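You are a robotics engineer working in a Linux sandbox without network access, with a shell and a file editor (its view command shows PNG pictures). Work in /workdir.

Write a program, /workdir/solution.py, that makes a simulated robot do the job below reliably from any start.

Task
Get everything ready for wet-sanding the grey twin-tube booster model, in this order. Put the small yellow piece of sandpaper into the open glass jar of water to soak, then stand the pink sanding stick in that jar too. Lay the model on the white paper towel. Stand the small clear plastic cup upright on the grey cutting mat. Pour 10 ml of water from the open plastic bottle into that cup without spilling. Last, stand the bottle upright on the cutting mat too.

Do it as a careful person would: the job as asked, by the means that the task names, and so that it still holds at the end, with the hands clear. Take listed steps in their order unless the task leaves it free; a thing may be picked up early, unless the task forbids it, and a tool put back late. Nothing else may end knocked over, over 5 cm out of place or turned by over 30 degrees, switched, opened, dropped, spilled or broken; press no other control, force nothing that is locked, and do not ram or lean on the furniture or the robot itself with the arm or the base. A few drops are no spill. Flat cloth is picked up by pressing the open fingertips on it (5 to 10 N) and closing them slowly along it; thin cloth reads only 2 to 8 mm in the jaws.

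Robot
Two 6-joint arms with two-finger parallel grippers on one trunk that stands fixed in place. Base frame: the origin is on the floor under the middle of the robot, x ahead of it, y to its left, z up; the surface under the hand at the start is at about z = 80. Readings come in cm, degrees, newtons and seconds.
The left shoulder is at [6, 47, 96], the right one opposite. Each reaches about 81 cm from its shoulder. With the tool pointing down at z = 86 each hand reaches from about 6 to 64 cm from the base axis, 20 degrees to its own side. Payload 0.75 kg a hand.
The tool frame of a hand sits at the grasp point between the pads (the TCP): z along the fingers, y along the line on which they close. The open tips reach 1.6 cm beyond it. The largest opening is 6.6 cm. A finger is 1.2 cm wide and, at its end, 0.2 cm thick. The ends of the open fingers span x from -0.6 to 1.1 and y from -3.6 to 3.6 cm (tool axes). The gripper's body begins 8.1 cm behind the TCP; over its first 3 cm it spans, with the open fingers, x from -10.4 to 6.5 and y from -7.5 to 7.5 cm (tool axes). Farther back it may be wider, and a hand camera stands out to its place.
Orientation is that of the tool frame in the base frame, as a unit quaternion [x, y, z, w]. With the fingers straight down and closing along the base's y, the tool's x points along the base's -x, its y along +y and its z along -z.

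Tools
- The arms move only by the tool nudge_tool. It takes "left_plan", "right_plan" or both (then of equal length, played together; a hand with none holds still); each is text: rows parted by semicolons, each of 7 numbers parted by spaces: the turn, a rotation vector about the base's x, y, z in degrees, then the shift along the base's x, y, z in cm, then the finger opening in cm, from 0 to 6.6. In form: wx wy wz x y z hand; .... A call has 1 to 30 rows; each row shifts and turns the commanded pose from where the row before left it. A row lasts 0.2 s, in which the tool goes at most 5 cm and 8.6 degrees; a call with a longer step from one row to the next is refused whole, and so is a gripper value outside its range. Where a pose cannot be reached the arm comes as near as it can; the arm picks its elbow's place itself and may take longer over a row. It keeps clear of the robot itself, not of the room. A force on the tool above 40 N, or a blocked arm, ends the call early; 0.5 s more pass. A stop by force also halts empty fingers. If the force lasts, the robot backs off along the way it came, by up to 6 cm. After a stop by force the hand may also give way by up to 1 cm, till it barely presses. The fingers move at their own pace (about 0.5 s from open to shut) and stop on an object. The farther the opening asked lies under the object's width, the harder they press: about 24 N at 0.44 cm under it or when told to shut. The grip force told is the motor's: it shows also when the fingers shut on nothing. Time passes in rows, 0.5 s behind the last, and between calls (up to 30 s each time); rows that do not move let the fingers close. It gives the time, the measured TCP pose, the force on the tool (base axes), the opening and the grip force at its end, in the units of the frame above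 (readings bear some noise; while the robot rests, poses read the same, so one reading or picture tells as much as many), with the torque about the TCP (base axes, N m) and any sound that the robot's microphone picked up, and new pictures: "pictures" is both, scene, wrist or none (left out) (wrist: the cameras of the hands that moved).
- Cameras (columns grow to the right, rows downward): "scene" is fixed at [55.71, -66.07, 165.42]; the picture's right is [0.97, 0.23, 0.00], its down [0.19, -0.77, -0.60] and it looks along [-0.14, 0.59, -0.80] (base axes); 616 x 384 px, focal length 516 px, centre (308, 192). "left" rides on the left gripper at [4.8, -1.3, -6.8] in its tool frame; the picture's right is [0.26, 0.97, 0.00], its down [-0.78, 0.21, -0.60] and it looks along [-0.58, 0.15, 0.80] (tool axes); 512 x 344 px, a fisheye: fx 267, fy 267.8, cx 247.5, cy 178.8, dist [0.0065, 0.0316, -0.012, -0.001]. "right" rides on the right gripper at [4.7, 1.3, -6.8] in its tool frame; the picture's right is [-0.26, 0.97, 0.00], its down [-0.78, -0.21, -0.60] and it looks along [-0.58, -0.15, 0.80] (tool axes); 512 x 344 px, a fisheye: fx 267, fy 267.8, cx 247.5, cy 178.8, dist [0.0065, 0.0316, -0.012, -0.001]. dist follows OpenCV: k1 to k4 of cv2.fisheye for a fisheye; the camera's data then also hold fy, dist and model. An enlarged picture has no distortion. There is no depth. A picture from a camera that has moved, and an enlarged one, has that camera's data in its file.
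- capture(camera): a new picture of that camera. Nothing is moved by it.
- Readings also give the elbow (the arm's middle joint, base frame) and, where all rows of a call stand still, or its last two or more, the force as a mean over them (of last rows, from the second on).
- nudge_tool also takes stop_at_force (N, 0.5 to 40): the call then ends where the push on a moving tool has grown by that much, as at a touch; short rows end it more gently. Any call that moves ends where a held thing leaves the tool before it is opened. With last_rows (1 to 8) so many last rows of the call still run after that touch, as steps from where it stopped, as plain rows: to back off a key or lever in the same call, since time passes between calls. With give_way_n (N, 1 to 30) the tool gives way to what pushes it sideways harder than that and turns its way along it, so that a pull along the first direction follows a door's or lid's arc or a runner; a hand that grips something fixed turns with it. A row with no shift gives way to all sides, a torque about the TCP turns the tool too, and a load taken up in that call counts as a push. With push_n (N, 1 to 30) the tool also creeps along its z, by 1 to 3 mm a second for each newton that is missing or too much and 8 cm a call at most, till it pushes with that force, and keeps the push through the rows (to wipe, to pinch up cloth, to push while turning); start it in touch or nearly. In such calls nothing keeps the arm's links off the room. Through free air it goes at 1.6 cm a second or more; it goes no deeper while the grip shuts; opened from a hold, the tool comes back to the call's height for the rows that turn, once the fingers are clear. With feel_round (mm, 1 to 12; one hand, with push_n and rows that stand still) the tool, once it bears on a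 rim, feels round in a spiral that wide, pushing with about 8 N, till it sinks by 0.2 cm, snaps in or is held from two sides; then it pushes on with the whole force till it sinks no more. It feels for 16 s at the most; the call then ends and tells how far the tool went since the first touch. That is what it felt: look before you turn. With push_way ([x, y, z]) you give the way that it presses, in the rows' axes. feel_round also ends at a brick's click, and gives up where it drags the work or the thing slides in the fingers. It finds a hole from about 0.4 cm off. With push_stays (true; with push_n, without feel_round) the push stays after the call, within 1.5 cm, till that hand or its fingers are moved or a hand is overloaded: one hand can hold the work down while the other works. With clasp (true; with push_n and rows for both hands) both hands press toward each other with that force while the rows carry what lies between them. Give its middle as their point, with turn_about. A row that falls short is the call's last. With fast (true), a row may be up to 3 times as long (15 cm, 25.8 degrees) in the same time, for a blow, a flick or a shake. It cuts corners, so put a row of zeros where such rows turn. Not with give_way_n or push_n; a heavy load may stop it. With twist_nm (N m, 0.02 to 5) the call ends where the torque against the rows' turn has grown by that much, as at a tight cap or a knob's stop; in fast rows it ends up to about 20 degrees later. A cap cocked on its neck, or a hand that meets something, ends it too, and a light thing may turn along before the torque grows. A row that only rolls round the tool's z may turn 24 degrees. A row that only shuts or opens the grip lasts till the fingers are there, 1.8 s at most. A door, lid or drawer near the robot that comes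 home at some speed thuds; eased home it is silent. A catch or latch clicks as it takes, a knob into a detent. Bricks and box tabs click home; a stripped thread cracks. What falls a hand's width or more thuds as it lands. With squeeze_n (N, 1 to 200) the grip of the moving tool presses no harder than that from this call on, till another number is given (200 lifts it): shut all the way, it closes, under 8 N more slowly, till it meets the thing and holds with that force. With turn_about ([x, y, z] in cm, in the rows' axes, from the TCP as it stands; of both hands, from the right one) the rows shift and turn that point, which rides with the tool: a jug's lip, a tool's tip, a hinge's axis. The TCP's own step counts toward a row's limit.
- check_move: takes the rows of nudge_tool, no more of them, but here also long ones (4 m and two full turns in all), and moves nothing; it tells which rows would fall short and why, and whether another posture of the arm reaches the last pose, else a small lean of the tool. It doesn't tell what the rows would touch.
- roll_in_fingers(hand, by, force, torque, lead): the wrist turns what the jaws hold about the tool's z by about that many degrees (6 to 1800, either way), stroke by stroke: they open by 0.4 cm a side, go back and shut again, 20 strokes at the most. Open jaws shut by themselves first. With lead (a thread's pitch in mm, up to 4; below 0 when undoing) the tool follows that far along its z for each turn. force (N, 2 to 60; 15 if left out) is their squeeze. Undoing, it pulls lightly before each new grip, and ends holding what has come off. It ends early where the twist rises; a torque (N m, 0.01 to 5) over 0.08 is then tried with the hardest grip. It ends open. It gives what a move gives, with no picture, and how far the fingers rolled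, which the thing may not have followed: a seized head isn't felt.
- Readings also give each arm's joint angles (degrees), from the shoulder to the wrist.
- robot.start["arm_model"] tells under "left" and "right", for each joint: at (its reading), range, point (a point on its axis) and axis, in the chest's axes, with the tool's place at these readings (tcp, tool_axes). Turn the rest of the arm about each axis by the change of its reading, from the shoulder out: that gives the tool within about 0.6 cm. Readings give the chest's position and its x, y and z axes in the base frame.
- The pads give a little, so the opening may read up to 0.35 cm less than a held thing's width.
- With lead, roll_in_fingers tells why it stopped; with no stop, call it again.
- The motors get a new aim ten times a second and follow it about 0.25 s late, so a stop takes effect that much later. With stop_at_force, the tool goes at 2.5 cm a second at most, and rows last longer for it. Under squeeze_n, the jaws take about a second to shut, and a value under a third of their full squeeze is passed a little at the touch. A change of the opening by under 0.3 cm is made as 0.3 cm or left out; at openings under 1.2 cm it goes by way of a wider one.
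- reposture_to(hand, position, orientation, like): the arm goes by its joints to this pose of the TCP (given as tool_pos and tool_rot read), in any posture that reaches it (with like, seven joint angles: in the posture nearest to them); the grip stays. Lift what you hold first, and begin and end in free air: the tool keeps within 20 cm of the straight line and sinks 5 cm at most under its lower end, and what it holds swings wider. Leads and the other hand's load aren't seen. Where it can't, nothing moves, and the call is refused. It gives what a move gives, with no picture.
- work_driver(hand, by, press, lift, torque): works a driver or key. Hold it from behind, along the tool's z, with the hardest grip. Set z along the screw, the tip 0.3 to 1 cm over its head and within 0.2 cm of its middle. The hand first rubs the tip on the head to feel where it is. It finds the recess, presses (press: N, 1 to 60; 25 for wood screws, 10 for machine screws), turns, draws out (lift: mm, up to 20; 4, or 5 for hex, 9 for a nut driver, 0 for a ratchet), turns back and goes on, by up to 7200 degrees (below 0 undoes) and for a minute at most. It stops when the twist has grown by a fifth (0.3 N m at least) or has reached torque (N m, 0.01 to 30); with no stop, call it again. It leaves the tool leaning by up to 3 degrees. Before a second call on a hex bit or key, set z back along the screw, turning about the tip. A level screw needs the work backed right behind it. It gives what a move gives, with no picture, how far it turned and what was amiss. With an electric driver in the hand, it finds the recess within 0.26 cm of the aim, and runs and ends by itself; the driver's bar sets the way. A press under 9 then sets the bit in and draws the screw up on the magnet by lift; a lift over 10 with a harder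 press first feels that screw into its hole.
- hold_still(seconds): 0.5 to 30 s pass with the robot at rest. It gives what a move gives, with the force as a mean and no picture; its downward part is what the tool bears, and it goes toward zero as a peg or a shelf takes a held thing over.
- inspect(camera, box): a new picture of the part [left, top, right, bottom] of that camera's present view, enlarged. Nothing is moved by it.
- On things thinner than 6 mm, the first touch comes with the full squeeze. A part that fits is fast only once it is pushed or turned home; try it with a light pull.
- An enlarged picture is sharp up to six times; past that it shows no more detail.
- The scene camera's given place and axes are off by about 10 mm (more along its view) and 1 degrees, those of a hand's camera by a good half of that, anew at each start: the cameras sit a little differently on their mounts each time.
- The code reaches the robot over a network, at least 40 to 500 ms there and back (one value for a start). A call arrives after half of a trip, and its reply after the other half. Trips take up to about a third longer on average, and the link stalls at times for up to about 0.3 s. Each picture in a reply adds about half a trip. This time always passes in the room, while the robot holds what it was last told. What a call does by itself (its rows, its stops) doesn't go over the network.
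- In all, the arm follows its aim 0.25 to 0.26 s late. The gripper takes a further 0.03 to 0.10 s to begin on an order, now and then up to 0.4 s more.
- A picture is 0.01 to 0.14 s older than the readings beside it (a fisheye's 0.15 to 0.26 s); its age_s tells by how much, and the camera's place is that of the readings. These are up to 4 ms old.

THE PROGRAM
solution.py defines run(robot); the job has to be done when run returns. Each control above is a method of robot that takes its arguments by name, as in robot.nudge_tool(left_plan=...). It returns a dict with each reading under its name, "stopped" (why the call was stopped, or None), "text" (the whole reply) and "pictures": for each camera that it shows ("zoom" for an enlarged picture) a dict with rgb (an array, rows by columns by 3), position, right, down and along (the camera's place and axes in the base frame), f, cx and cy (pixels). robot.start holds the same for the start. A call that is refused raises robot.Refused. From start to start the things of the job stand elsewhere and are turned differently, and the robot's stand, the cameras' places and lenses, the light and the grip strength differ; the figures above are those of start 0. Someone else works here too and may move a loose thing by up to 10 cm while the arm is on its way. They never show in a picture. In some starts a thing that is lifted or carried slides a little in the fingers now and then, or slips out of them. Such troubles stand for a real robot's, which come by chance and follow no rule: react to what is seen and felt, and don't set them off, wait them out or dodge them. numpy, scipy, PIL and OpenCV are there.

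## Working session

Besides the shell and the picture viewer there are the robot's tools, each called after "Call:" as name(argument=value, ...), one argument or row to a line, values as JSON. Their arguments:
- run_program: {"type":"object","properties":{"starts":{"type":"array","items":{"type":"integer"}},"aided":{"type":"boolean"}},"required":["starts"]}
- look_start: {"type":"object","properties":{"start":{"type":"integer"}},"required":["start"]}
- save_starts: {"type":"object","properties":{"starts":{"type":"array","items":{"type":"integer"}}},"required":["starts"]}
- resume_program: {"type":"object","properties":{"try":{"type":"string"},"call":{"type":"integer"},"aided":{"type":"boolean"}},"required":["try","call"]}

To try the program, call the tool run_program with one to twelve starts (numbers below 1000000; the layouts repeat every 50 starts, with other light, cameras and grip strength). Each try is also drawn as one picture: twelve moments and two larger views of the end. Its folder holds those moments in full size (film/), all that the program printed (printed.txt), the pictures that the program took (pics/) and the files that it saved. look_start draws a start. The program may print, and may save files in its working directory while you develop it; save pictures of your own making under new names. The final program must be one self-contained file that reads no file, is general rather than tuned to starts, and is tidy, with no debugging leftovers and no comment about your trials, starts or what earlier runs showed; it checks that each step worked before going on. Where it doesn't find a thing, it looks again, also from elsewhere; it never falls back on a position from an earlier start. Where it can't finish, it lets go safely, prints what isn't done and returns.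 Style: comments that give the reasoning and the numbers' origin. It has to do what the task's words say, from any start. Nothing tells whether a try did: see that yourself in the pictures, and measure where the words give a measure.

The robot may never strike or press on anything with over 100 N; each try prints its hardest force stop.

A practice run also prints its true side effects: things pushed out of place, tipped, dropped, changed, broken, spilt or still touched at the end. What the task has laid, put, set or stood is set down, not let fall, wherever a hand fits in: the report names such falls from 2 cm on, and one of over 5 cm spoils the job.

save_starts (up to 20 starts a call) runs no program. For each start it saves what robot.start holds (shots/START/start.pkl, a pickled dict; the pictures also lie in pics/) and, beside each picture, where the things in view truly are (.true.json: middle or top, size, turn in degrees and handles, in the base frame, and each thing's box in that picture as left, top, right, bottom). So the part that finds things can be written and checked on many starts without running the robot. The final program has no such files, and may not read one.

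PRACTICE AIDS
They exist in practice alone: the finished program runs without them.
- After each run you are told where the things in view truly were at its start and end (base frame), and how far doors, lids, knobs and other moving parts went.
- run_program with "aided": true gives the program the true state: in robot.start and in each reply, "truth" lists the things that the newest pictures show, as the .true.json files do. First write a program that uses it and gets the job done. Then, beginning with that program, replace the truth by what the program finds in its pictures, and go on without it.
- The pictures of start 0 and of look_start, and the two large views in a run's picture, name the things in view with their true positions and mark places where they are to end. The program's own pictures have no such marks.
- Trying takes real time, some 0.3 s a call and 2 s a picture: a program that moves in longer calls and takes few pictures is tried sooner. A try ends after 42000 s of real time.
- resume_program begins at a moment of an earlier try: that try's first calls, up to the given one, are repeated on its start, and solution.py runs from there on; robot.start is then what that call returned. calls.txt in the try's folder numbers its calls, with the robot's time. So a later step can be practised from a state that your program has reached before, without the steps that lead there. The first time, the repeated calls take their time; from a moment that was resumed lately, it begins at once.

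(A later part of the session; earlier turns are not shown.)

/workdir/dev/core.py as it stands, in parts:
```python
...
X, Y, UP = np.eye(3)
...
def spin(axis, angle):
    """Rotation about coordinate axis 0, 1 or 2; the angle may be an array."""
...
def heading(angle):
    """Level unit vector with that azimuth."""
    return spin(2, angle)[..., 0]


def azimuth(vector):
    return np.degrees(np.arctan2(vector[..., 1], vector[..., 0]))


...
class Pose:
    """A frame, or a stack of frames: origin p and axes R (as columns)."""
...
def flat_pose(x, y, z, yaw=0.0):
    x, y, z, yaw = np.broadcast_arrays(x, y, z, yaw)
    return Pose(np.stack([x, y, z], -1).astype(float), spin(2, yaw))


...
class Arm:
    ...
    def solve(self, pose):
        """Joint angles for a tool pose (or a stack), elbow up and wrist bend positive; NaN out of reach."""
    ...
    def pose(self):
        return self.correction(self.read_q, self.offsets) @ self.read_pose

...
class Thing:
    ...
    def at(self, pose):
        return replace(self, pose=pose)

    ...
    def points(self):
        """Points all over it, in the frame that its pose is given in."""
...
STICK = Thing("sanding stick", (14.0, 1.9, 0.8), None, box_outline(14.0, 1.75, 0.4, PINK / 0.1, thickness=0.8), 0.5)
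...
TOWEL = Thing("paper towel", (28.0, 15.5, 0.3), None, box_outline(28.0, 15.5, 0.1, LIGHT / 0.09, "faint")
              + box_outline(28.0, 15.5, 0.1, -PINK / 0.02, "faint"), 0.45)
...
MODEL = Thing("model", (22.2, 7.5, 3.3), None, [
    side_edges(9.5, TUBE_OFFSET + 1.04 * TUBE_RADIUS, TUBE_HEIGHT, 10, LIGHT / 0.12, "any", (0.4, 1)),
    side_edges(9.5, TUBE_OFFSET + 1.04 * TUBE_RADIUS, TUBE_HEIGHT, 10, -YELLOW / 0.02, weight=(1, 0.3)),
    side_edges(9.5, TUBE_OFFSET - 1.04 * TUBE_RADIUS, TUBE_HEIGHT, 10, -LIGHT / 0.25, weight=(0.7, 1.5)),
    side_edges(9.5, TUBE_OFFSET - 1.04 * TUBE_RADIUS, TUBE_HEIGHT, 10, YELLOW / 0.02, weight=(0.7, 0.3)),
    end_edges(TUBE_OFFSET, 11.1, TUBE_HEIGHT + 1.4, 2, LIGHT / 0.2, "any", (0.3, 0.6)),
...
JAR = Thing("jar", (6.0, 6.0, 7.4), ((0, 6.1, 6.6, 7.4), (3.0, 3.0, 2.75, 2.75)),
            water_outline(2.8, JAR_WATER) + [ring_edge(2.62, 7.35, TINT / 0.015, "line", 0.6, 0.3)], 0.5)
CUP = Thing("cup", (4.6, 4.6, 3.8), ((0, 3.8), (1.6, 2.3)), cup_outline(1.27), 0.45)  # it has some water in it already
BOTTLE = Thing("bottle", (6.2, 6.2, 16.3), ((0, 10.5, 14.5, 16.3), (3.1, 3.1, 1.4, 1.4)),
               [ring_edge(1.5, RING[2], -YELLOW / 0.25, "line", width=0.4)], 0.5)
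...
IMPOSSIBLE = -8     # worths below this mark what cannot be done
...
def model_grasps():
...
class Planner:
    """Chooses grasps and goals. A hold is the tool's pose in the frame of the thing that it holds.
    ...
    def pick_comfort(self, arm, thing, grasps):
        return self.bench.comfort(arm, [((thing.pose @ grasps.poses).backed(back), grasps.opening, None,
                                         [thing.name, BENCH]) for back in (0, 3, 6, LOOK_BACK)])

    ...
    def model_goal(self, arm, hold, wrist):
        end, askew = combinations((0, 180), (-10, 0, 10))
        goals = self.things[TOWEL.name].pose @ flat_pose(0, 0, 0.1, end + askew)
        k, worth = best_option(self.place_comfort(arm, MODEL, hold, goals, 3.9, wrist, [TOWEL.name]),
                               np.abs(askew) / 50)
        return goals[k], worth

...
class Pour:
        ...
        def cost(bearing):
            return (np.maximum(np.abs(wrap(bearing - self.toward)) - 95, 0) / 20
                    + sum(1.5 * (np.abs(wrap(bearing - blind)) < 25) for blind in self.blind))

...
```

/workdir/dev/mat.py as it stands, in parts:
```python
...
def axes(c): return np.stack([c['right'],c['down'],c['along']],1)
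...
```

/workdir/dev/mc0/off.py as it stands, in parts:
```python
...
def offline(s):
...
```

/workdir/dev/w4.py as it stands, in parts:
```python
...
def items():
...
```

```bash
cd /workdir; cat src/h_look.py
```

```text
# ---------------------------------------------------------------- looking

WORK_AREA = ((21, 76), (-56, 34))  # x and y of the bench within the hands' reach
TILES = list(itertools.product((34, 58), (-40, -17, 6, 24)))  # middles of overlapping close-ups that cover it
# Where the hands look down for what the scene camera does not show. The second sweep fills the first one's gaps.
SWEEPS = ([(44, 10), (38, -34), (36, -10), (58, -12)], [(30, 18), (56, 14), (28, 2), (28, -22), (48, -22), (56, -40)])
UNSEEN = Thing("things not yet seen", (200, 200, BOTTLE.height), pose=flat_pose(0, 0, TABLE))
DISPLACED = 12.0  # someone may move a thing by 10 cm


def around(thing, reach):
    return [(middle - reach, middle + reach) for middle in thing.pose.p[:2]]


class Lookout:
    """Keeps bench.things in line with what the cameras show."""

    def __init__(self, bench):
        self.bench, self.things = bench, bench.things

    def floor(self, x, y):
        local = (np.stack(np.broadcast_arrays(x, y, MAT_TOP), -1) - self.bench.mat.p) @ self.bench.mat.R
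        return np.where((np.abs(local[..., :2]) < MAT_HALF).all(-1), MAT_TOP, TABLE)

    def place(self, x, y, yaw):
        return flat_pose(x, y, self.floor(x, y), yaw)

    def views(self, point, radius):
        """Close-ups from where the cameras are. A hand camera's aim is good to 0.6 degrees, so only near ones count."""
        return self.bench.close_ups(point, radius,
                                    [SCENE] + [arm for arm in self.bench.arms if norm(arm.pose.p - point) < 35])

    def from_above(self, point, radius, slant=10):
        """A close-up by the nearest free hand's camera, which is brought over a point for it; none if it cannot be."""
        arm = min(self.bench.arms, key=lambda arm: (arm.held is not None, norm(point - arm.shoulder)))
        if not self.bench.other(arm).held:
            self.bench.park(self.bench.other(arm))
        wanted = point + np.vstack([circle(share * radius, 0, 8) for share in (0, 0.35, 0.7)])
        posture = self.bench.viewpoint(arm, wanted, slant)
        if posture is None or self.bench.route(arm, arm.q, posture, HIGH - 3) is None:
            return []
        arm.opening = WIDE_OPEN
        self.bench.travel(arm, posture)
        arm.rest()
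        return self.bench.close_ups(point, radius, [arm])

    def search(self, kind, views, area, ruled_out=()):
        """The thing where these views show it best in an area (x and y ranges), and the evidence for it."""
        gap = 0.7 if kind.size[0] > 20 else 0.5
        yaws = np.arange(-90, 90, 2 * gap * kind.turning) if kind.turning else np.zeros(1)
        yaws += azimuth(kind.pose.R[:, 0]) if kind.pose else 0  # its two ends look alike, so keep them as they were
        tried = combinations(*(np.arange(low, high, 2 * gap if kind.turning else gap) for low, high in area), yaws).T
        for point in ruled_out:
            tried = tried[norm(tried[:, :2] - point[:2]) > 3]
        # The water in one vessel must not be taken for another's.
        vessels = [thing for name, thing in self.things.items() if thing.profile and name != kind.name]
        views = [(view if kind.name == BOTTLE.name else without_blue(view)).without(vessels) for view in views]
        best, sure = fit_outline(views, kind.outline, self.place, tried, (1, 1, kind.turning), (gap, 0.25, 0.12), 5)
        return kind.at(self.place(*best)), sure

    def refine(self, thing, views, gaps=(0.25, 0.12)):
        """The same within a centimetre of where it is taken to be."""
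        start = (*thing.pose.p[:2], azimuth(thing.pose.R[:, 0]))
        best, sure = fit_outline(views, thing.outline, self.place, start, (1, 1, thing.turning), gaps)
        return thing.at(self.place(*best)), sure

    def track(self, kind, views, trim=True):
        """Follow a thing that was moved, or else trim its place; whether these views show it is returned."""
        thing = self.things[kind.name]
        views = [view for view in views if thing.sight(view)[2] < -0.3]  # a grazing look does not tell the distance
        stayed, for_stayed = self.refine(thing, views)
        moved, for_moved = self.search(thing, views, around(thing, DISPLACED))
        note("track", name=kind.name, views=views, thing=thing, stayed=(stayed, for_stayed), moved=(moved, for_moved))
        if for_moved > 1.2 * max(thing.sure, for_stayed):
            print(f"the {kind.name} is {norm(moved.pose.p - thing.pose.p):.1f} cm from where it was taken to be")
            self.things[kind.name] = moved
            return True
        if for_stayed > 0.85 * thing.sure:
            self.things[kind.name] = stayed if trim else thing
            return True
        # Half hidden or in glare it shows less, but still more than any other place does.
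        return for_stayed > max(0.55 * thing.sure, 0.9 * for_moved)

    def glance(self, point, kind=None, arm=None):
        """Look round a point from where the cameras are, for the tall things and for this one.

        The camera of the arm that is to handle it moves with the fingers, so it has the last word, except on
        the distance along its line of sight.
        """
        views = self.views(point, 17)
        for tall in (BOTTLE, JAR):
            if tall.name in self.things and tall is not kind:
                self.track(tall, views, trim=False)
        seen = kind is not None and self.track(kind, views)
        if kind and arm:
            thing = self.things[kind.name]
            own = self.bench.close_ups(thing.middle, norm(thing.size) / 2 + 1.5, [arm])
            close, for_close = self.refine(thing, own, (0.25, 0.12, 0.07))
            note("own", name=kind.name, views=own, thing=thing, stayed=(close, for_close))
            if for_close > 0.85 * thing.sure:
                sight = thing.sight(own[0])
                self.things[kind.name] = close.at(close.pose.shifted(
                    (thing.pose.p - close.pose.p) @ sight * at_height(sight, 0)))
                return True
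        return seen

    def discover(self, kind, views, area):
        """Whether these views show a thing. The likeliest places get a closer look, unless one is beyond doubt."""
        ruled_out = []
        for _ in range(3):
            found, sure = self.search(kind, views, area, ruled_out)
            note("survey", name=kind.name, views=views, moved=(found, sure))
            if sure < 0.6 * kind.sure:
                break
            if sure < 1.3 * kind.sure:
                closer = self.from_above(found.middle, norm(kind.size) / 2 + 3)
                found, sure = self.search(found, views + closer, around(found, 5))
                note("closer", name=kind.name, views=closer, moved=(found, sure))
            if sure > 1.2 * kind.sure:
                self.things[kind.name] = found
                return True
            ruled_out.append(found.pose.p)
        return False

    def survey(self, kinds):
        """Find things anywhere in reach. Meanwhile the hands stay above the tallest."""
        self.bench.park_both()
        self.things[UNSEEN.name] = UNSEEN
        views = self.bench.close_ups(at_height(np.mean(WORK_AREA, 1), TABLE), 45, [SCENE])
        for tile in TILES:
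            views += self.bench.close_ups(at_height(tile, TABLE + 3), 18, [SCENE])
        try:
            for sweep in ([], *SWEEPS):
                for spot in sweep:
                    views += self.from_above(at_height(spot, TABLE + 3), 17)
                kinds = [kind for kind in kinds if not self.discover(kind, views, WORK_AREA)]
                if not kinds:
                    return
        finally:
            del self.things[UNSEEN.name]
        raise Trouble("not to be seen: " + ", ".join(kind.name for kind in kinds))

    def find(self, kind):
        """Look for a thing from above where it was last, from the side, and failing that everywhere."""
        thing, views = self.things[kind.name], []
        for slant in (10, 35):
            views += self.from_above(thing.middle, 17, slant) + self.bench.close_ups(thing.middle, 17, [SCENE])
            if self.track(kind, views):
                return
        self.survey([thing])

    def confirm(self, kind):
        self.bench.park_both()
        if not self.glance(self.things[kind.name].middle, kind):
            self.find(kind)

    def gauge(self, arm):
        """See how the held thing sits now: it may slide along its length and swing between the pads.

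        The bottle's ring does not tell a swing about the pads from a slip along the fingers. A swing about its
        foot lies halfway between the two. The stick's sides fit many poses about as well, so its hold is only
        given up for one that fits far better.
        """
        held, tool = arm.held, arm.pose
        length, pivot = held.pose.R[:, np.argmax(held.size)], held.pose.p * bool(held.profile)

        def shifted(slide, swing):
            return Pose(pivot, spin(1, swing)) @ held.pose.shifted(np.multiply.outer(slide, length) - pivot)

        views = self.views((tool @ held.pose).place(held.outline[0].points).mean(0), 9 if held.profile else 13)
        fit = partial(fit_outline, views, held.outline, lambda *numbers: tool @ shifted(*numbers), steps=(1, 5))
        stayed, for_stayed = fit((0, 0), gaps=(0.12, 0.12))
        moved, for_moved = fit(combinations(np.arange(-7, 7.1, 0.5), np.arange(-28, 29, 2)).T,
                               gaps=(0.4, 0.25, 0.12), peaks=2)
        note("gauge", name=held.name, views=views, thing=held.at(tool @ held.pose), best=moved, near=stayed,
             stayed=(held.at(tool @ shifted(*stayed)), for_stayed), moved=(held.at(tool @ shifted(*moved)), for_moved))
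        if for_moved > max(held.sure, 1.2 * for_stayed):
            print(f"the {held.name} has moved in the fingers")
            arm.held = held.at(shifted(*moved))
        elif held.profile and for_stayed > held.sure:
            arm.held = held.at(shifted(*stayed))

    def paper_in_jar(self):
        """Where the paper shows in the jar, from the jar's foot (None if it does not), and whether it has sunk."""
        for slant in (0, 20):
            for view in self.from_above(self.things[JAR.name].middle, 7, slant):
                self.track(JAR, [view] + self.bench.close_ups(self.things[JAR.name].middle, 17, [SCENE]))
                jar = self.things[JAR.name]
                spots, sunk = paper_in_water(view, jar)
                note("paper", views=[view], thing=jar, spots=spots, sunk=sunk)
                if len(spots) > 50:  # two square centimetres: about what it shows when it stands on edge
                    return spots - jar.pose.p, sunk
        return None, False

    def stick_in_jar(self):
        """The stick as it leans on the jar's rim; None if it is not seen so. Only a look from above can tell.

        Its foot slips to the far wall, about 4 cm across. On the floor it then leans by 30 degrees, on the paper by
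        up to 40.
        """
        jar = self.things[JAR.name]

        def place(toward, lean, across):
            lean = np.clip(lean, 24, 42)
            inside, axes = np.clip(across, 3.3, 4.2) / np.sin(np.radians(lean)), spin(2, toward) @ spin(1, 90 + lean)
            rim = Pose(jar.pose.p + 2.35 * heading(toward) + jar.height * UP, axes)
            return rim @ flat_pose(inside - STICK.size[0] / 2, 0, -STICK.height)

        for slant in (10, 25):
            middle = jar.pose.p + jar.height * UP
            views = self.from_above(middle, 11, slant) + self.bench.close_ups(middle, 11, [SCENE])
            tried = combinations(range(0, 360, 6), range(30, 43, 4), (3.5, 4)).T
            best, sure = fit_outline(views, STICK.outline, place, tried, (9, 4, 0.5), (0.4, 0.25, 0.12), 2)
            note("stick", views=views, moved=(STICK.at(place(*best[:, None])[0]), sure), best=best)
            if sure > 0.9 * STICK.sure:
                return STICK.at(place(*best))
        return None
```

```bash
cd /workdir/dev; export OMP_NUM_THREADS=1; cat > r37.py <<'E'
from off import *
import core
def bench37():
    b=offline(0); T=b.things; T.clear()
    b.mat=flat_pose(67.2,5.0,80.2)
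    T[JAR.name]=JAR.at(flat_pose(43.7,5.9,80)); T[CUP.name]=CUP.at(flat_pose(37.2,18.3,80)); T[BOTTLE.name]=BOTTLE.at(flat_pose(28.5,29.7,80))
    T[MODEL.name]=MODEL.at(flat_pose(60.3,9.6,80.2,YAW)); T[TOWEL.name]=TOWEL.at(flat_pose(41,-17,80,93.5))
    toward=-80; axes=spin(2,toward)@spin(1,90+33)
    foot=T[JAR.name].pose.p-2.1*heading(azimuth(-axes[:,0]))+.65*UP
    T[STICK.name]=STICK.at(Pose(foot-axes@[7,0,.4],axes)); 
    return b
b0=offline(0); YAW=azimuth(b0.things[MODEL.name].pose.R[:,0]); print(YAW,b0.things[MODEL.name].pose.p)
if __name__=='__main__':
    b=bench37(); T=b.things; print(T[STICK.name].middle,T[STICK.name].points[T[STICK.name].points[:,2].argmax()])
    p=Planner(b); g=model_grasps()
    for drop in ([],[STICK.name],[STICK.name,JAR.name]):
        keep={k:T.pop(k) for k in drop}
        for a in b.arms:
            c=p.pick_comfort(a,T[MODEL.name],g); k=np.flatnonzero(c>0)
            w=[p.model_goal(a,g.poses[i],a.solve(T[MODEL.name].pose@g.poses[i]))[1] for i in k]
            print(drop,a.side,len(k),'picks; with a goal',sum(x>IMPOSSIBLE for x in w),'best',max([min(c[i],x)-g.cost[i] for i,x in zip(k,w)],default=None))
        T.update(keep)
E
python3 r37.py; cat c1.py; python3 - <<'E'
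from off import *
print(sorted({tuple(offline(s).mat.p[:2].round()) for s in range(35)}))
E
```

```text
-126.0 [ 60.3 -10.3  80.2]
[44.    4.21 86.52] [43.67  0.62 92.61]
[] left 14 picks; with a goal 0 best -9.75
[] right 0 picks; with a goal 0 best None
['sanding stick'] left 15 picks; with a goal 0 best -9.75
['sanding stick'] right 0 picks; with a goal 0 best None
['sanding stick', 'jar'] left 15 picks; with a goal 0 best -9.75
['sanding stick', 'jar'] right 0 picks; with a goal 0 best None
"""calibration pictures of a run, offline"""
from harness import *
import json,sys,core
def load(path):
    d=json.load(open(path[:-4]+'.json')); d={k:(np.array(v) if isinstance(v,list) else v) for k,v in d.items()}; d['rgb']=cv2.imread(path)[...,::-1]; return View.of(d)
def pics(run):
    d='/workdir/runs/'+run.replace('_','_start')+'/pics/'
    start=[load(d+f'000_{c}.png') for c in ('scene','left','right')]
    return start,[load(p) for side in ('left','right') for p in sorted(glob.glob(d+f'*_{side}.png'))[1:7]]
if __name__=='__main__':
  for run in sys.argv[1].split(','):
    start,looks=pics(run); mat=find_mat(start); print(run,mat.p,azimuth(mat.R[:,0]))
    for k,view in enumerate(looks):
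        level = unit(np.cross(mat.p - view.pose.p, UP)); o=[]
        for nod in (0,-3,3,-6,6):
            nodded = replace(view, pose=Pose(view.pose.p, turn(nod * level) @ view.pose.R))
            s=sight_mat(nodded, match_mat(nodded, mat, 10, range(-9, 10, 3))); o.append('%4d %.2f'%(len(s.points),s.share))
            if s.good: break
        print(k,' | '.join(o))
[(np.float64(67.0), np.float64(-20.0)), (np.float64(67.0), np.float64(-15.0)), (np.float64(67.0), np.float64(-10.0)), (np.float64(72.0), np.float64(-20.0))]
```

```bash
cd /workdir/dev; export OMP_NUM_THREADS=1; python3 - <<'E'
from off import *
import collections
rows=[]
for s in range(35):
    b=offline(s); m=b.mat.p[:2]
    rows.append((tuple(m.round()),s,{k:(b.things[k.name].pose.p[:2]-m).round().astype(int).tolist() if k.name in b.things else None for k in ()}))
    print(s,m.round(),*[(n[:6],(t.pose.p[:2]-m).round().astype(int).tolist()) for n,t in b.things.items() if n!='model'])
E
cat ../src/b_mat.py; cat ../src/c_arm.py
```

```text
0 [ 67. -15.] ('sandpa', [-34, -2]) ('sandin', [-35, 21]) ('jar', [-32, 5]) ('cup', [-22, 23]) ('bottle', [-24, 11])
1 [ 67. -20.] ('sandpa', [-34, -2]) ('sandin', [-40, 20]) ('jar', [-23, -4]) ('cup', [-28, 15]) ('bottle', [-32, 31])
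2 [ 67. -15.] ('sandpa', [-34, -2]) ('sandin', [-44, 2]) ('jar', [-23, 12]) ('cup', [-33, 18]) ('bottle', [-22, 28])
3 [ 67. -15.] ('sandpa', [-34, -2]) ('sandin', [-38, 22]) ('jar', [-26, 1]) ('cup', [-22, 12]) ('bottle', [-29, 37])
4 [ 67. -20.] ('sandpa', [-34, -2]) ('sandin', [-36, 21]) ('jar', [-22, 6]) ('cup', [-24, 21]) ('bottle', [-23, 32])
5 [ 67. -15.] ('sandpa', [-34, -2]) ('sandin', [-40, 22]) ('jar', [-24, -3]) ('cup', [-25, 12]) ('bottle', [-21, 34])
6 [ 67. -20.] ('sandpa', [-34, -2]) ('sandin', [-42, 10]) ('jar', [-25, 0]) ('cup', [-22, 28]) ('bottle', [-25, 15])
7 [ 67. -20.] ('sandpa', [-34, -2]) ('sandin', [-43, 22]) ('jar', [-32, 6]) ('cup', [-34, 25]) ('bottle', [-25, 24])
8 [ 67. -15.] ('sandpa', [-34, -2]) ('sandin', [-37, 23]) ('jar', [-22, 2]) ('cup', [-31, 14]) ('bottle', [-22, 28])
9 [ 67. -15.] ('sandpa', [-34, -2]) ('sandin', [-35, 18]) ('jar', [-22, -3]) ('cup', [-22, 13]) ('bottle', [-22, 33])
10 [ 67. -15.] ('sandpa', [-34, -2]) ('sandin', [-41, 21]) ('jar', [-35, 6]) ('cup', [-28, 17]) ('bottle', [-26, 37])
11 [ 67. -20.] ('sandpa', [-34, -2]) ('sandin', [-42, 10]) ('jar', [-25, 0]) ('cup', [-34, 8]) ('bottle', [-29, 17])
12 [ 67. -15.] ('sandpa', [-34, -2]) ('sandin', [-36, 18]) ('jar', [-40, 6]) ('cup', [-25, 7]) ('bottle', [-22, 29])
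13 [ 72. -20.] ('sandpa', [-34, -2]) ('sandin', [-42, 18]) ('jar', [-32, 10]) ('cup', [-31, 20]) ('bottle', [-24, 35])
14 [ 67. -15.] ('sandpa', [-34, -2]) ('sandin', [-42, 23]) ('jar', [-29, 9]) ('cup', [-20, 22]) ('bottle', [-22, 31])
15 [ 67. -15.] ('sandpa', [-34, -2]) ('sandin', [-42, -1]) ('jar', [-26, 2]) ('cup', [-26, 16]) ('bottle', [-40, 21])
16 [ 67. -15.] ('sandpa', [-34, -2]) ('sandin', [-42, 8]) ('jar', [-25, 8]) ('cup', [-20, 27]) ('bottle', [-28, 33])
17 [ 67. -15.] ('sandpa', [-34, -2]) ('sandin', [-34, 4]) ('jar', [-30, 18]) ('cup', [-21, 19]) ('bottle', [-26, 35])
18 [ 67. -15.] ('sandpa', [-34, -2]) ('sandin', [-39, 8]) ('jar', [-22, 6]) ('cup', [-28, 17]) ('bottle', [-30, 31])
19 [ 67. -15.] ('sandpa', [-34, -2]) ('sandin', [-42, 25]) ('jar', [-33, 12]) ('cup', [-26, 2]) ('bottle', [-24, 15])
20 [ 67. -15.] ('sandpa', [-34, -2]) ('sandin', [-41, 21]) ('jar', [-37, 8]) ('cup', [-27, 12]) ('bottle', [-37, 34])
21 [ 67. -15.] ('sandpa', [-34, -2]) ('sandin', [-40, 20]) ('jar', [-27, 3]) ('cup', [-24, 13]) ('bottle', [-29, 30])
22 [ 72. -20.] ('sandpa', [-34, -2]) ('sandin', [-42, 5]) ('jar', [-22, -2]) ('cup', [-27, 12]) ('bottle', [-32, 27])
23 [ 67. -20.] ('sandpa', [-34, -2]) ('sandin', [-40, 13]) ('jar', [-32, 10]) ('cup', [-29, 17]) ('bottle', [-40, 30])
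24 [ 67. -15.] ('sandpa', [-34, -2]) ('sandin', [-38, 16]) ('jar', [-27, 1]) ('cup', [-21, 16]) ('bottle', [-27, 25])
25 [ 67. -10.] ('sandpa', [-34, -2]) ('sandin', [-40, 17]) ('jar', [-24, 3]) ('cup', [-26, 14]) ('bottle', [-24, 36])
26 [ 72. -20.] ('sandpa', [-34, -2]) ('sandin', [-38, 10]) ('jar', [-25, 3]) ('cup', [-22, 16]) ('bottle', [-27, 26])
27 [ 67. -15.] ('sandpa', [-34, -2]) ('sandin', [-42, 26]) ('jar', [-22, 9]) ('cup', [-35, 9]) ('bottle', [-29, 18])
28 [ 67. -20.] ('sandpa', [-34, -2]) ('sandin', [-42, 8]) ('jar', [-22, -1]) ('cup', [-28, 12]) ('bottle', [-33, 31])
29 [ 72. -20.] ('sandpa', [-34, -2]) ('sandin', [-38, 5]) ('jar', [-26, -4]) ('cup', [-28, 15]) ('bottle', [-30, 38])
30 [ 67. -10.] ('sandpa', [-34, -2]) ('sandin', [-39, 22]) ('jar', [-23, 2]) ('cup', [-22, 13]) ('bottle', [-22, 23])
31 [ 72. -20.] ('sandpa', [-34, -2]) ('sandin', [-42, 4]) ('jar', [-32, 7]) ('cup', [-29, 16]) ('bottle', [-26, 36])
32 [ 67. -15.] ('sandpa', [-34, -2]) ('sandin', [-38, 13]) ('jar', [-25, 6]) ('cup', [-20, 28]) ('bottle', [-40, 28])
33 [ 67. -15.] ('sandpa', [-34, -2]) ('sandin', [-40, 16]) ('jar', [-39, 9]) ('cup', [-23, 14]) ('bottle', [-29, 39])
34 [ 72. -20.] ('sandpa', [-34, -2]) ('sandin', [-42, 18]) ('jar', [-28, 7]) ('cup', [-30, 17]) ('bottle', [-32, 24])
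# ---------------------------------------------------------------- the mat as a ruler

INCH = 2.54
MAT_HALF = np.array([16.55, 24.2])  # the "18 x 12" mat with its margins, measured
FINGER_GREY = 45                    # the robot is darker than this, the mat is lighter


def mat_marks():
    """Points on the mat's print, their normals (toward the lighter side) and which are thin lines.

    The print is an inch grid with concentric squares of 2, 4, 6 and 8 inches in the middle.
    """
    marks = []
    for normal in (X, -X, Y, -Y):
        along = np.cross(UP, normal)
        for half, sign in ((1, 1), (2, -1), (3, 1), (4, -1)):
            marks += [((normal * half + along * t) * INCH, normal * sign, 0)
                      for t in np.arange(0.25 - half, half, 0.5)]
        reach, length = abs(normal[:2] @ MAT_HALF), abs(along[:2] @ MAT_HALF) - 1.6
        marks += [(normal * reach + along * t, normal, 0) for t in np.arange(-length, length, 1.5)]
    for normal, along, lines, length in ((X, Y, 5, 8), (Y, X, 8, 5)):
        marks += [((normal * i + along * t) * INCH, normal, 1) for i in range(-lines, lines + 1)
                  for t in np.arange(0.25 - length, length, 0.5) if max(abs(i), abs(t)) > 4.1]
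    points, normals, thin = map(np.array, zip(*marks))
    return points, normals, thin.astype(bool)


MAT_POINTS, MAT_NORMALS, MAT_THIN = mat_marks()


def mat_is_light(points):
    """Where the squares' print, or the bench round the mat, is light."""
    ring = np.abs(points[..., :2]).max(-1) / INCH
    return ((ring < 4) & (ring % 2 > 1)) | (np.abs(points[..., :2]) > MAT_HALF).any(-1)


def match_mat(view, guess, reach, yaws):
    """The mat's rough pose in this view, by matching its light and dark areas."""
    cell = 0.5
    pattern = mat_is_light(plane_grid(18, 26, cell)).astype(np.float32)
    pattern -= blur(pattern, 6)
    grid, grey, found = plane_grid(18 + reach, 26 + reach, cell), view.grey, []
    for yaw in yaws:
        frame = guess @ flat_pose(0, 0, 0, yaw)
        top = view.sample(grey, grid @ frame.R.T + frame.p)
        seen = (top > FINGER_GREY + 10).astype(np.float32)
        top = (top - blur(top * seen, 6) / (blur(seen, 6) + 1e-3)) * seen
        score = cv2.matchTemplate(top, pattern, cv2.TM_CCORR)
        i, j = np.unravel_index(score.argmax(), score.shape)
        found.append((score.max(), frame @ flat_pose(i * cell - reach, j * cell - reach, 0)))
    return max(found, key=lambda item: item[0])[1]


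@dataclass
class MatSight:
    """Marks of the mat found in one picture."""
    view: View          # posed in the mat's frame
    points: np.ndarray
    pixels: np.ndarray
    across: np.ndarray
    share: float        # of the marks with an edge nearby, how many fit

    def misfit(self, camera):
        """Pixel distances from the marks, were the camera at this pose in the mat's frame."""
        return ((replace(self.view, pose=camera).pixel(self.points) - self.pixels) * self.across).sum(1)

    @property
    def good(self):
        """Whether it may be right. A wrong fit, as one that is off by a square, can reach a share of 0.8 too."""
        return len(self.points) > 130 and self.share > 0.7


def sight_mat(view, mat, reaches=(1.5, 1.2, 1.0, 0.6, 0.4, 0.25, 0.2)):
    """Fit the camera's pose to the print, searching less and less far (cm) round each mark."""
    view, grey = replace(view, pose=mat.inverse() @ view.pose), view.grey
    for reach in reaches:
        pixels, across, scale = crossings(view, MAT_POINTS, MAT_NORMALS, np.cross(MAT_NORMALS, UP))
        # The grid lines repeat each inch, so they only count once the search is shorter than half that.
        used = view.inside(pixels) & (~MAT_THIN | ((reach < 1.1) & (scale > 3)))
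        span = np.maximum(reach * scale[used], 2.5)[:, None]
        offsets = np.linspace(-1, 1, 41) * span
        far_in, near_in, on, near_out, far_out = (
            profiles(grey, pixels[used], across[used], offsets + k) for k in (-2.2, -1.2, 0, 1.2, 2.2))
        line = (2 * on - far_in - far_out) * (np.abs(far_in - far_out) < 25)
        step = (near_out - near_in) * (np.minimum(near_in, far_in) > FINGER_GREY - 10)
        index, height = peak(np.where(MAT_THIN[used, None], line, step))
        found = pixels[used] + across[used] * (index[:, None] / 20 - 1) * span
        clear = height > 12
        sight = MatSight(view, MAT_POINTS[used][clear], found[clear], across[used][clear], 0.0)
        if clear.sum() < 30:
            return sight
        fit = least_squares(lambda x: sight.misfit(view.pose @ small_pose(x)), np.zeros(6), loss="cauchy",
                            f_scale=max(0.4, 0.15 * np.median(span)), max_nfev=15)
        view = replace(view, pose=view.pose @ small_pose(fit.x))
    fits = np.abs(fit.fun) < 0.7
    return MatSight(view, sight.points[fits], sight.pixels[fits], sight.across[fits], fits.mean())


def seek_mat(view, mat):
    """As sight_mat, for a camera whose pose may be off by several centimetres and degrees."""
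    level, sights = unit(np.cross(mat.p - view.pose.p, UP)), []
    for nod in (0, -3, 3, -6, 6):
        nodded = replace(view, pose=Pose(view.pose.p, turn(nod * level) @ view.pose.R))
        sights.append(sight_mat(nodded, match_mat(nodded, mat, 10, range(-9, 10, 3))))
        if sights[-1].good and sights[-1].share > 0.85:
            break
    return max(sights, key=lambda sight: len(sight.points) * sight.share)


def find_mat(views):
    """The mat's pose, from whichever picture shows it best."""
    found = []
    for view in views:
        # Searched: any turn, within 30 cm of the middle of the arms' reach ahead.
        rough = match_mat(view, flat_pose(55, 0, MAT_TOP), 30, np.arange(-90, 90, 5))
        sight = sight_mat(view, rough)
        if sight.good:
            found.append((len(sight.points), rough))
    if not found:
        raise Trouble("the cutting mat is not to be seen")
    return max(found, key=lambda item: item[0])[1]


# ---------------------------------------------------------------- one arm

JOINTS = [0, 1, 3, 4, 5, 6]  # the third of the seven read joints is fixed
WIDE_OPEN = 6.6
TIP = 1.6  # the fingertips' reach beyond the TCP
# A finger's cross-sections, measured on pictures of the hand: tool z, the inner and the outer face
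# from the pad's plane, least and greatest x.
FINGER = np.array([[-6, 0.5, 2.8, -3.2, 3.0], [-4, 0.5, 2.5, -2.2, 2.4], [-2, 0.1, 1.7, -1.4, 1.7],
                   [0, 0.0, 0.9, -0.5, 1.2], [TIP, 0.0, 0.2, 0.0, 0.8]])
# The boxes behind the fingers, likewise: the rail, the block on its side, the camera, the wrist.
HAND_BOXES = [[(-3.3, 3), (-7.5, 7.5), (-10.8, -7)], [(-11.2, -4), (-2.4, 2.4), (-13.7, -9.5)],
              [(4, 6.5), (-2.6, 2.6), (-9.3, -7)], [(-2.6, 2.6), (-2.6, 2.6), (-22, -11)]]
FOREARM_RADIUS = 3.5


def box_points(ranges, spacing=2.0):
    return combinations(*(np.linspace(a, b, int((b - a) / spacing) + 2) for a, b in ranges)).T


def finger_points(opening):
    heights = np.linspace(-6, TIP, 9)
    sections = np.array([np.interp(heights, FINGER[:, 0], column) for column in FINGER.T]).T
    return np.array([(x, side * (opening / 2 + y), z) for z, inner, outer, low, high in sections
                     for side in (-1, 1) for y in (inner, outer) for x in (low, (low + high) / 2, high)])


HAND_POINTS = np.vstack([box_points(box) for box in HAND_BOXES])


class Arm:
    """Kinematics, calibration and motion of one arm.

    Joint angles here are the true ones (reading plus calibrated offset), with the left arm's mirrored
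    signs undone: waist, shoulder, elbow, forearm roll, wrist bend, tool roll.
    """

    def __init__(self, robot, side):
        self.robot, self.side = robot, side
        model = robot.start["arm_model"][side]
        self.outward = 1 if side == "left" else -1
        self.signs = np.array([-self.outward, 1, 1, -self.outward, 1, -self.outward])
        shoulder, elbow, wrist = np.array(model["point"])[[1, 3, 5]]
        self.shoulder = shoulder + np.round(robot.start["chest position"], 1)
        self.lengths = norm(np.diff([shoulder, elbow, wrist, model["tcp"]], axis=0))
        self.crook = np.degrees(np.arccos(unit(elbow - shoulder)[2])) - model["at"][1]
        self.limits = np.array(model["range"])[JOINTS]
        self.offsets = np.zeros(6)  # true joint angles less their readings
        self.mount = np.zeros(6)    # the hand camera's true pose in its given one
        self.extra_lead = np.zeros((2, 6))  # learnt on the way, see leads()
        self.opening = WIDE_OPEN
        self.held = None            # the thing in the fingers, posed in the tool frame
        self.read(robot.start)
        self.aim = self.q - self.offsets
        self.lens = View.of(robot.start["pictures"][side])
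        self.camera = self.read_pose.inverse() @ self.lens.pose  # in the tool frame
        self.unhidden = np.ones(self.lens.rgb.shape[:2], np.uint8)  # the pixels that open fingers leave free
        fingers = finger_points(WIDE_OPEN)
        for finger in (fingers[fingers[:, 1] < 0], fingers[fingers[:, 1] > 0]):
            pixels = self.lens.pixel(self.read_pose.place(finger)).round().astype(np.int32)
            cv2.fillConvexPoly(self.unhidden, cv2.convexHull(pixels), 0)

    # -- kinematics

    def links(self, q):
        """Elbow, wrist and tool pose for joint angles (or a stack of them)."""
        waist = spin(2, q[..., 0])
        upper, fore = waist @ spin(1, q[..., 1] + self.crook), waist @ spin(1, q[..., 1] + q[..., 2])
        axes = fore @ spin(2, q[..., 3]) @ spin(1, q[..., 4]) @ spin(2, q[..., 5])
        elbow = self.shoulder + self.lengths[0] * upper[..., 2]
        wrist = elbow + self.lengths[1] * fore[..., 2]
        return elbow, wrist, Pose(wrist + self.lengths[2] * axes[..., 2], axes)

    def tool(self, q):
        return self.links(q)[2]

    def solve(self, pose):
        """Joint angles for a tool pose (or a stack), elbow up and wrist bend positive; NaN out of reach."""
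        upper, fore, hand = self.lengths
        wrist = pose.p - hand * pose.R[..., 2] - self.shoulder
        cosine = (norm(wrist) ** 2 - upper ** 2 - fore ** 2) / (2 * upper * fore)
        bend = np.arccos(np.where(np.abs(cosine) <= 1, cosine, np.nan))
        rise = (np.arctan2(norm(wrist[..., :2]), wrist[..., 2])
                - np.arctan2(fore * np.sin(bend), upper + fore * np.cos(bend)))
        waist, pitch, shoulder = azimuth(wrist), np.degrees(rise + bend), np.degrees(rise) - self.crook
        rest = np.swapaxes(spin(2, waist) @ spin(1, pitch), -1, -2) @ pose.R
        return np.stack([waist, shoulder, pitch - shoulder, azimuth(rest[..., 2]),
                         np.degrees(np.arccos(np.clip(rest[..., 2, 2], -1, 1))),
                         np.degrees(np.arctan2(rest[..., 2, 1], -rest[..., 2, 0]))], -1)

    def ease(self, q):
        """Degrees to the nearest joint limit, stretched elbow or straight wrist; below 0 is no use.

        Near the last two, small tool moves need big joint moves and friction reads as a large force.
        A limit does no harm till it is met, so the way to it counts half, less 5 degrees for leads and trims.
        """
        read = q - self.offsets
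        room = (np.minimum(read - self.limits[:, 0], self.limits[:, 1] - read).min(-1) - 5) / 2
        return np.nan_to_num(np.minimum(room, np.minimum(q[..., 2] - self.crook - 26, q[..., 4] - 11)), nan=-99)

    def body(self, q):
        """Points on the hand behind the fingers and on the forearm's underside and flanks."""
        elbow, wrist, tool = self.links(q)
        spine = elbow[..., None, :] + np.linspace(0.2, 1, 9)[:, None] * (wrist - elbow)[..., None, :]
        aside = unit(np.cross(wrist - elbow, UP))[..., None, :]
        return np.concatenate([tool.place(HAND_POINTS)]
                              + [spine + FOREARM_RADIUS * way for way in (aside, -aside, -UP)], -2)

    def outline(self, q):
        """Points on hand, fingers, forearm and load, for one posture or a stack."""
        tool = self.tool(q)
        parts = [self.body(q), tool.place(finger_points(WIDE_OPEN))]
        return np.concatenate(parts + ([tool.place(self.held.points)] if self.held else []), -2)

    def sees(self, poses, points):
        """For each tool pose, the share of the points that its camera would show."""
        pixels = self.lens.project((poses @ self.camera).inverse().place(points))
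        return cv2.remap(self.unhidden, pixels.astype(np.float32), None, cv2.INTER_NEAREST).mean(1)

    # -- readings

    def read(self, reply):
        self.read_q = np.array(reply[self.side + "_joint angles"])[JOINTS] * self.signs
        self.read_pose = Pose(np.array(reply[self.side + "_tool_pos"]),
                              Rotation.from_quat(reply[self.side + "_tool_rot"]).as_matrix())
        self.width = reply[self.side + "_gripper_width"]

    def correction(self, read_q, offsets):
        """The rigid move from where the hand is read to where it truly is."""
        return self.tool(read_q + offsets) @ self.tool(read_q).inverse()

    @property
    def pose(self):
        return self.correction(self.read_q, self.offsets) @ self.read_pose

    @property
    def hold(self):
        """The tool's pose in the frame of the thing that it holds."""
        return self.held.pose.inverse()

    @property
    def load(self):
        """The held thing, posed in the base frame."""
        return self.held.at(self.pose @ self.held.pose)

    @property
    def q(self):
        """True joint angles. They are read to 0.1 degrees only; the finer tool position trims them."""
        trim = np.linalg.lstsq(self.jacobian(self.read_q)[:3], self.read_pose.p - self.tool(self.read_q).p,
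                               rcond=None)[0]
        return self.read_q + self.offsets + trim

    def jacobian(self, q):
        """Tool shift (cm) and turn (degrees) for one degree of each joint."""
        here, there = self.tool(q), self.tool(q + 0.01 * np.eye(6))
        return np.hstack([there.p - here.p, turn_vector(there.R @ here.R.T)]).T / 0.01

    def true_view(self, view, read_q=None):
        """A picture of the hand camera, posed as the calibration says."""
        correction = self.correction(self.read_q if read_q is None else read_q, self.offsets)
        return replace(view, pose=correction @ view.pose @ small_pose(self.mount))

    # -- motion

    def send(self, aims, **options):
        """Play these joint aims, one a row, as the tool steps that nudge_tool takes."""
        poses = self.tool(np.vstack([self.aim, aims]))
        rows = []
        for k in range(len(aims)):
            step = np.r_[turn_vector(poses.R[k + 1] @ poses.R[k].T), poses.p[k + 1] - poses.p[k]]
            parts = int(max(norm(step[:3]) / 8.4, norm(step[3:]) / 4.9)) + 1  # a row's limits
            rows += [" ".join(f"{v:.4f}" for v in (*step / parts, self.opening))] * parts
        calls = -(-len(rows) // 30)
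        for chunk in np.array_split(rows, calls):
            reply = self.robot.nudge_tool(**{self.side + "_plan": "; ".join(chunk)}, **options)
            self.read(reply)
            if reply["stopped"]:
                self.aim = self.q - self.offsets
                raise Trouble(f"the {self.side} arm was stopped: {reply['stopped']}")
        self.aim = aims[-1]
        return reply

    def leads(self, q):
        """How far the aim must lead each joint to move it down (first row) or up its scale.

        Measured over many moves. Friction grows with the load, so lifting the shoulder takes a lead in
        proportion to the hand's reach, while in lowering it friction and weight cancel.
        """
        _, wrist, tool = self.links(q)
        reach = norm(((wrist + tool.p) / 2 - self.shoulder)[:2])
        return self.extra_lead + [[-0.2, -0.053 * reach, -1.05, -0.25, -0.3, -0.25],
                                  [0.2, 0.0, 0.25, 0.25, 0.25, 0.25]]

    def follow(self, path, pace=1.0, free=True, **options):
        """Move along a path of joint angles, leading each joint by its dead band.

        At pace 1 a row goes 3 cm or 6 degrees. In free air the miss at the end corrects the leads, but by
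        no more than friction varies: a hand that was held up would wind them up without end.
        """
        start, each = self.q, np.arange(6)
        path = np.vstack([start, path[1:]])
        shifts = norm(np.diff(self.tool(path).p, axis=0))
        clock = np.r_[0, np.cumsum(np.maximum(shifts / 3, np.abs(np.diff(path, axis=0)).max(1) / 6) + 1e-6)]
        # Set off and arrive gently, so that water does not slop and nothing overshoots.
        share = np.linspace(0, 1, int(1.4 * clock[-1] / pace) + 2)
        share -= 0.1 * np.sin(2 * np.pi * share)
        wanted = np.stack([np.interp(share * clock[-1], clock, joint) for joint in path.T], 1)
        lead, stuck, aims = self.aim - (start - self.offsets), start, []
        moved, rising = np.zeros(6, bool), np.zeros(6, int)
        for q in wanted[1:]:
            moves = np.abs(q - stuck) > 0.05
            moved, rising = moved | moves, np.where(moves, q > stuck, rising)
            stuck = np.where(moves, q, stuck)
            aims.append(q - self.offsets + np.where(moved, self.leads(q)[rising, each], lead))
        reply = self.send(np.array(aims), **options)
        if free:
            self.extra_lead[rising, each] += 0.5 * np.clip(wanted[-1] - self.q, -1.0, 1.0) * moved
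            self.extra_lead = np.clip(self.extra_lead, -0.7, 0.7)
        return reply

    def line(self, goal, pace=1.0, **options):
        """Move the tool straight to a pose."""
        path = self.solve(self.pose.toward(goal))
        if np.isnan(path).any() or np.abs(np.diff(path, axis=0)).max() > 25:
            raise Blocked(f"the {self.side} arm cannot go straight on from here")
        return self.follow(path, pace, **options)

    def settle(self, goal, within=0.1, tries=6):
        """Trim the tool onto a pose that it is already near; the miss that remains is returned."""
        for _ in range(tries):
            if norm(goal.p - self.pose.p) < within and norm(turn_vector(goal.R @ self.pose.R.T)) < 12 * within:
                break
            self.line(goal)
        return norm(goal.p - self.pose.p)

    def grip(self, opening, rows=3, **options):
        self.opening = opening
        self.send(np.tile(self.aim, (rows, 1)), **options)
        return self.width

    def reposture(self, q):
        """Go to a posture by the joints. That also makes the commanded pose known exactly."""
        aim = q - self.offsets
        goal = self.tool(aim)
        like = np.zeros(7)
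        like[JOINTS] = aim * self.signs
        try:
            self.read(self.robot.reposture_to(hand=self.side, position=goal.p.tolist(), like=like.tolist(),
                                              orientation=Rotation.from_matrix(goal.R).as_quat().tolist()))
        except self.robot.Refused as refusal:
            raise Trouble(f"the {self.side} arm cannot change its posture: {refusal}") from refusal
        self.aim = aim

    def rest(self, **options):
        """Let the arm come to rest, as a picture lags the readings."""
        return self.send(self.aim[None], **options)

    def picture(self):
        return View.of(self.rest(pictures="wrist")["pictures"][self.side])
```

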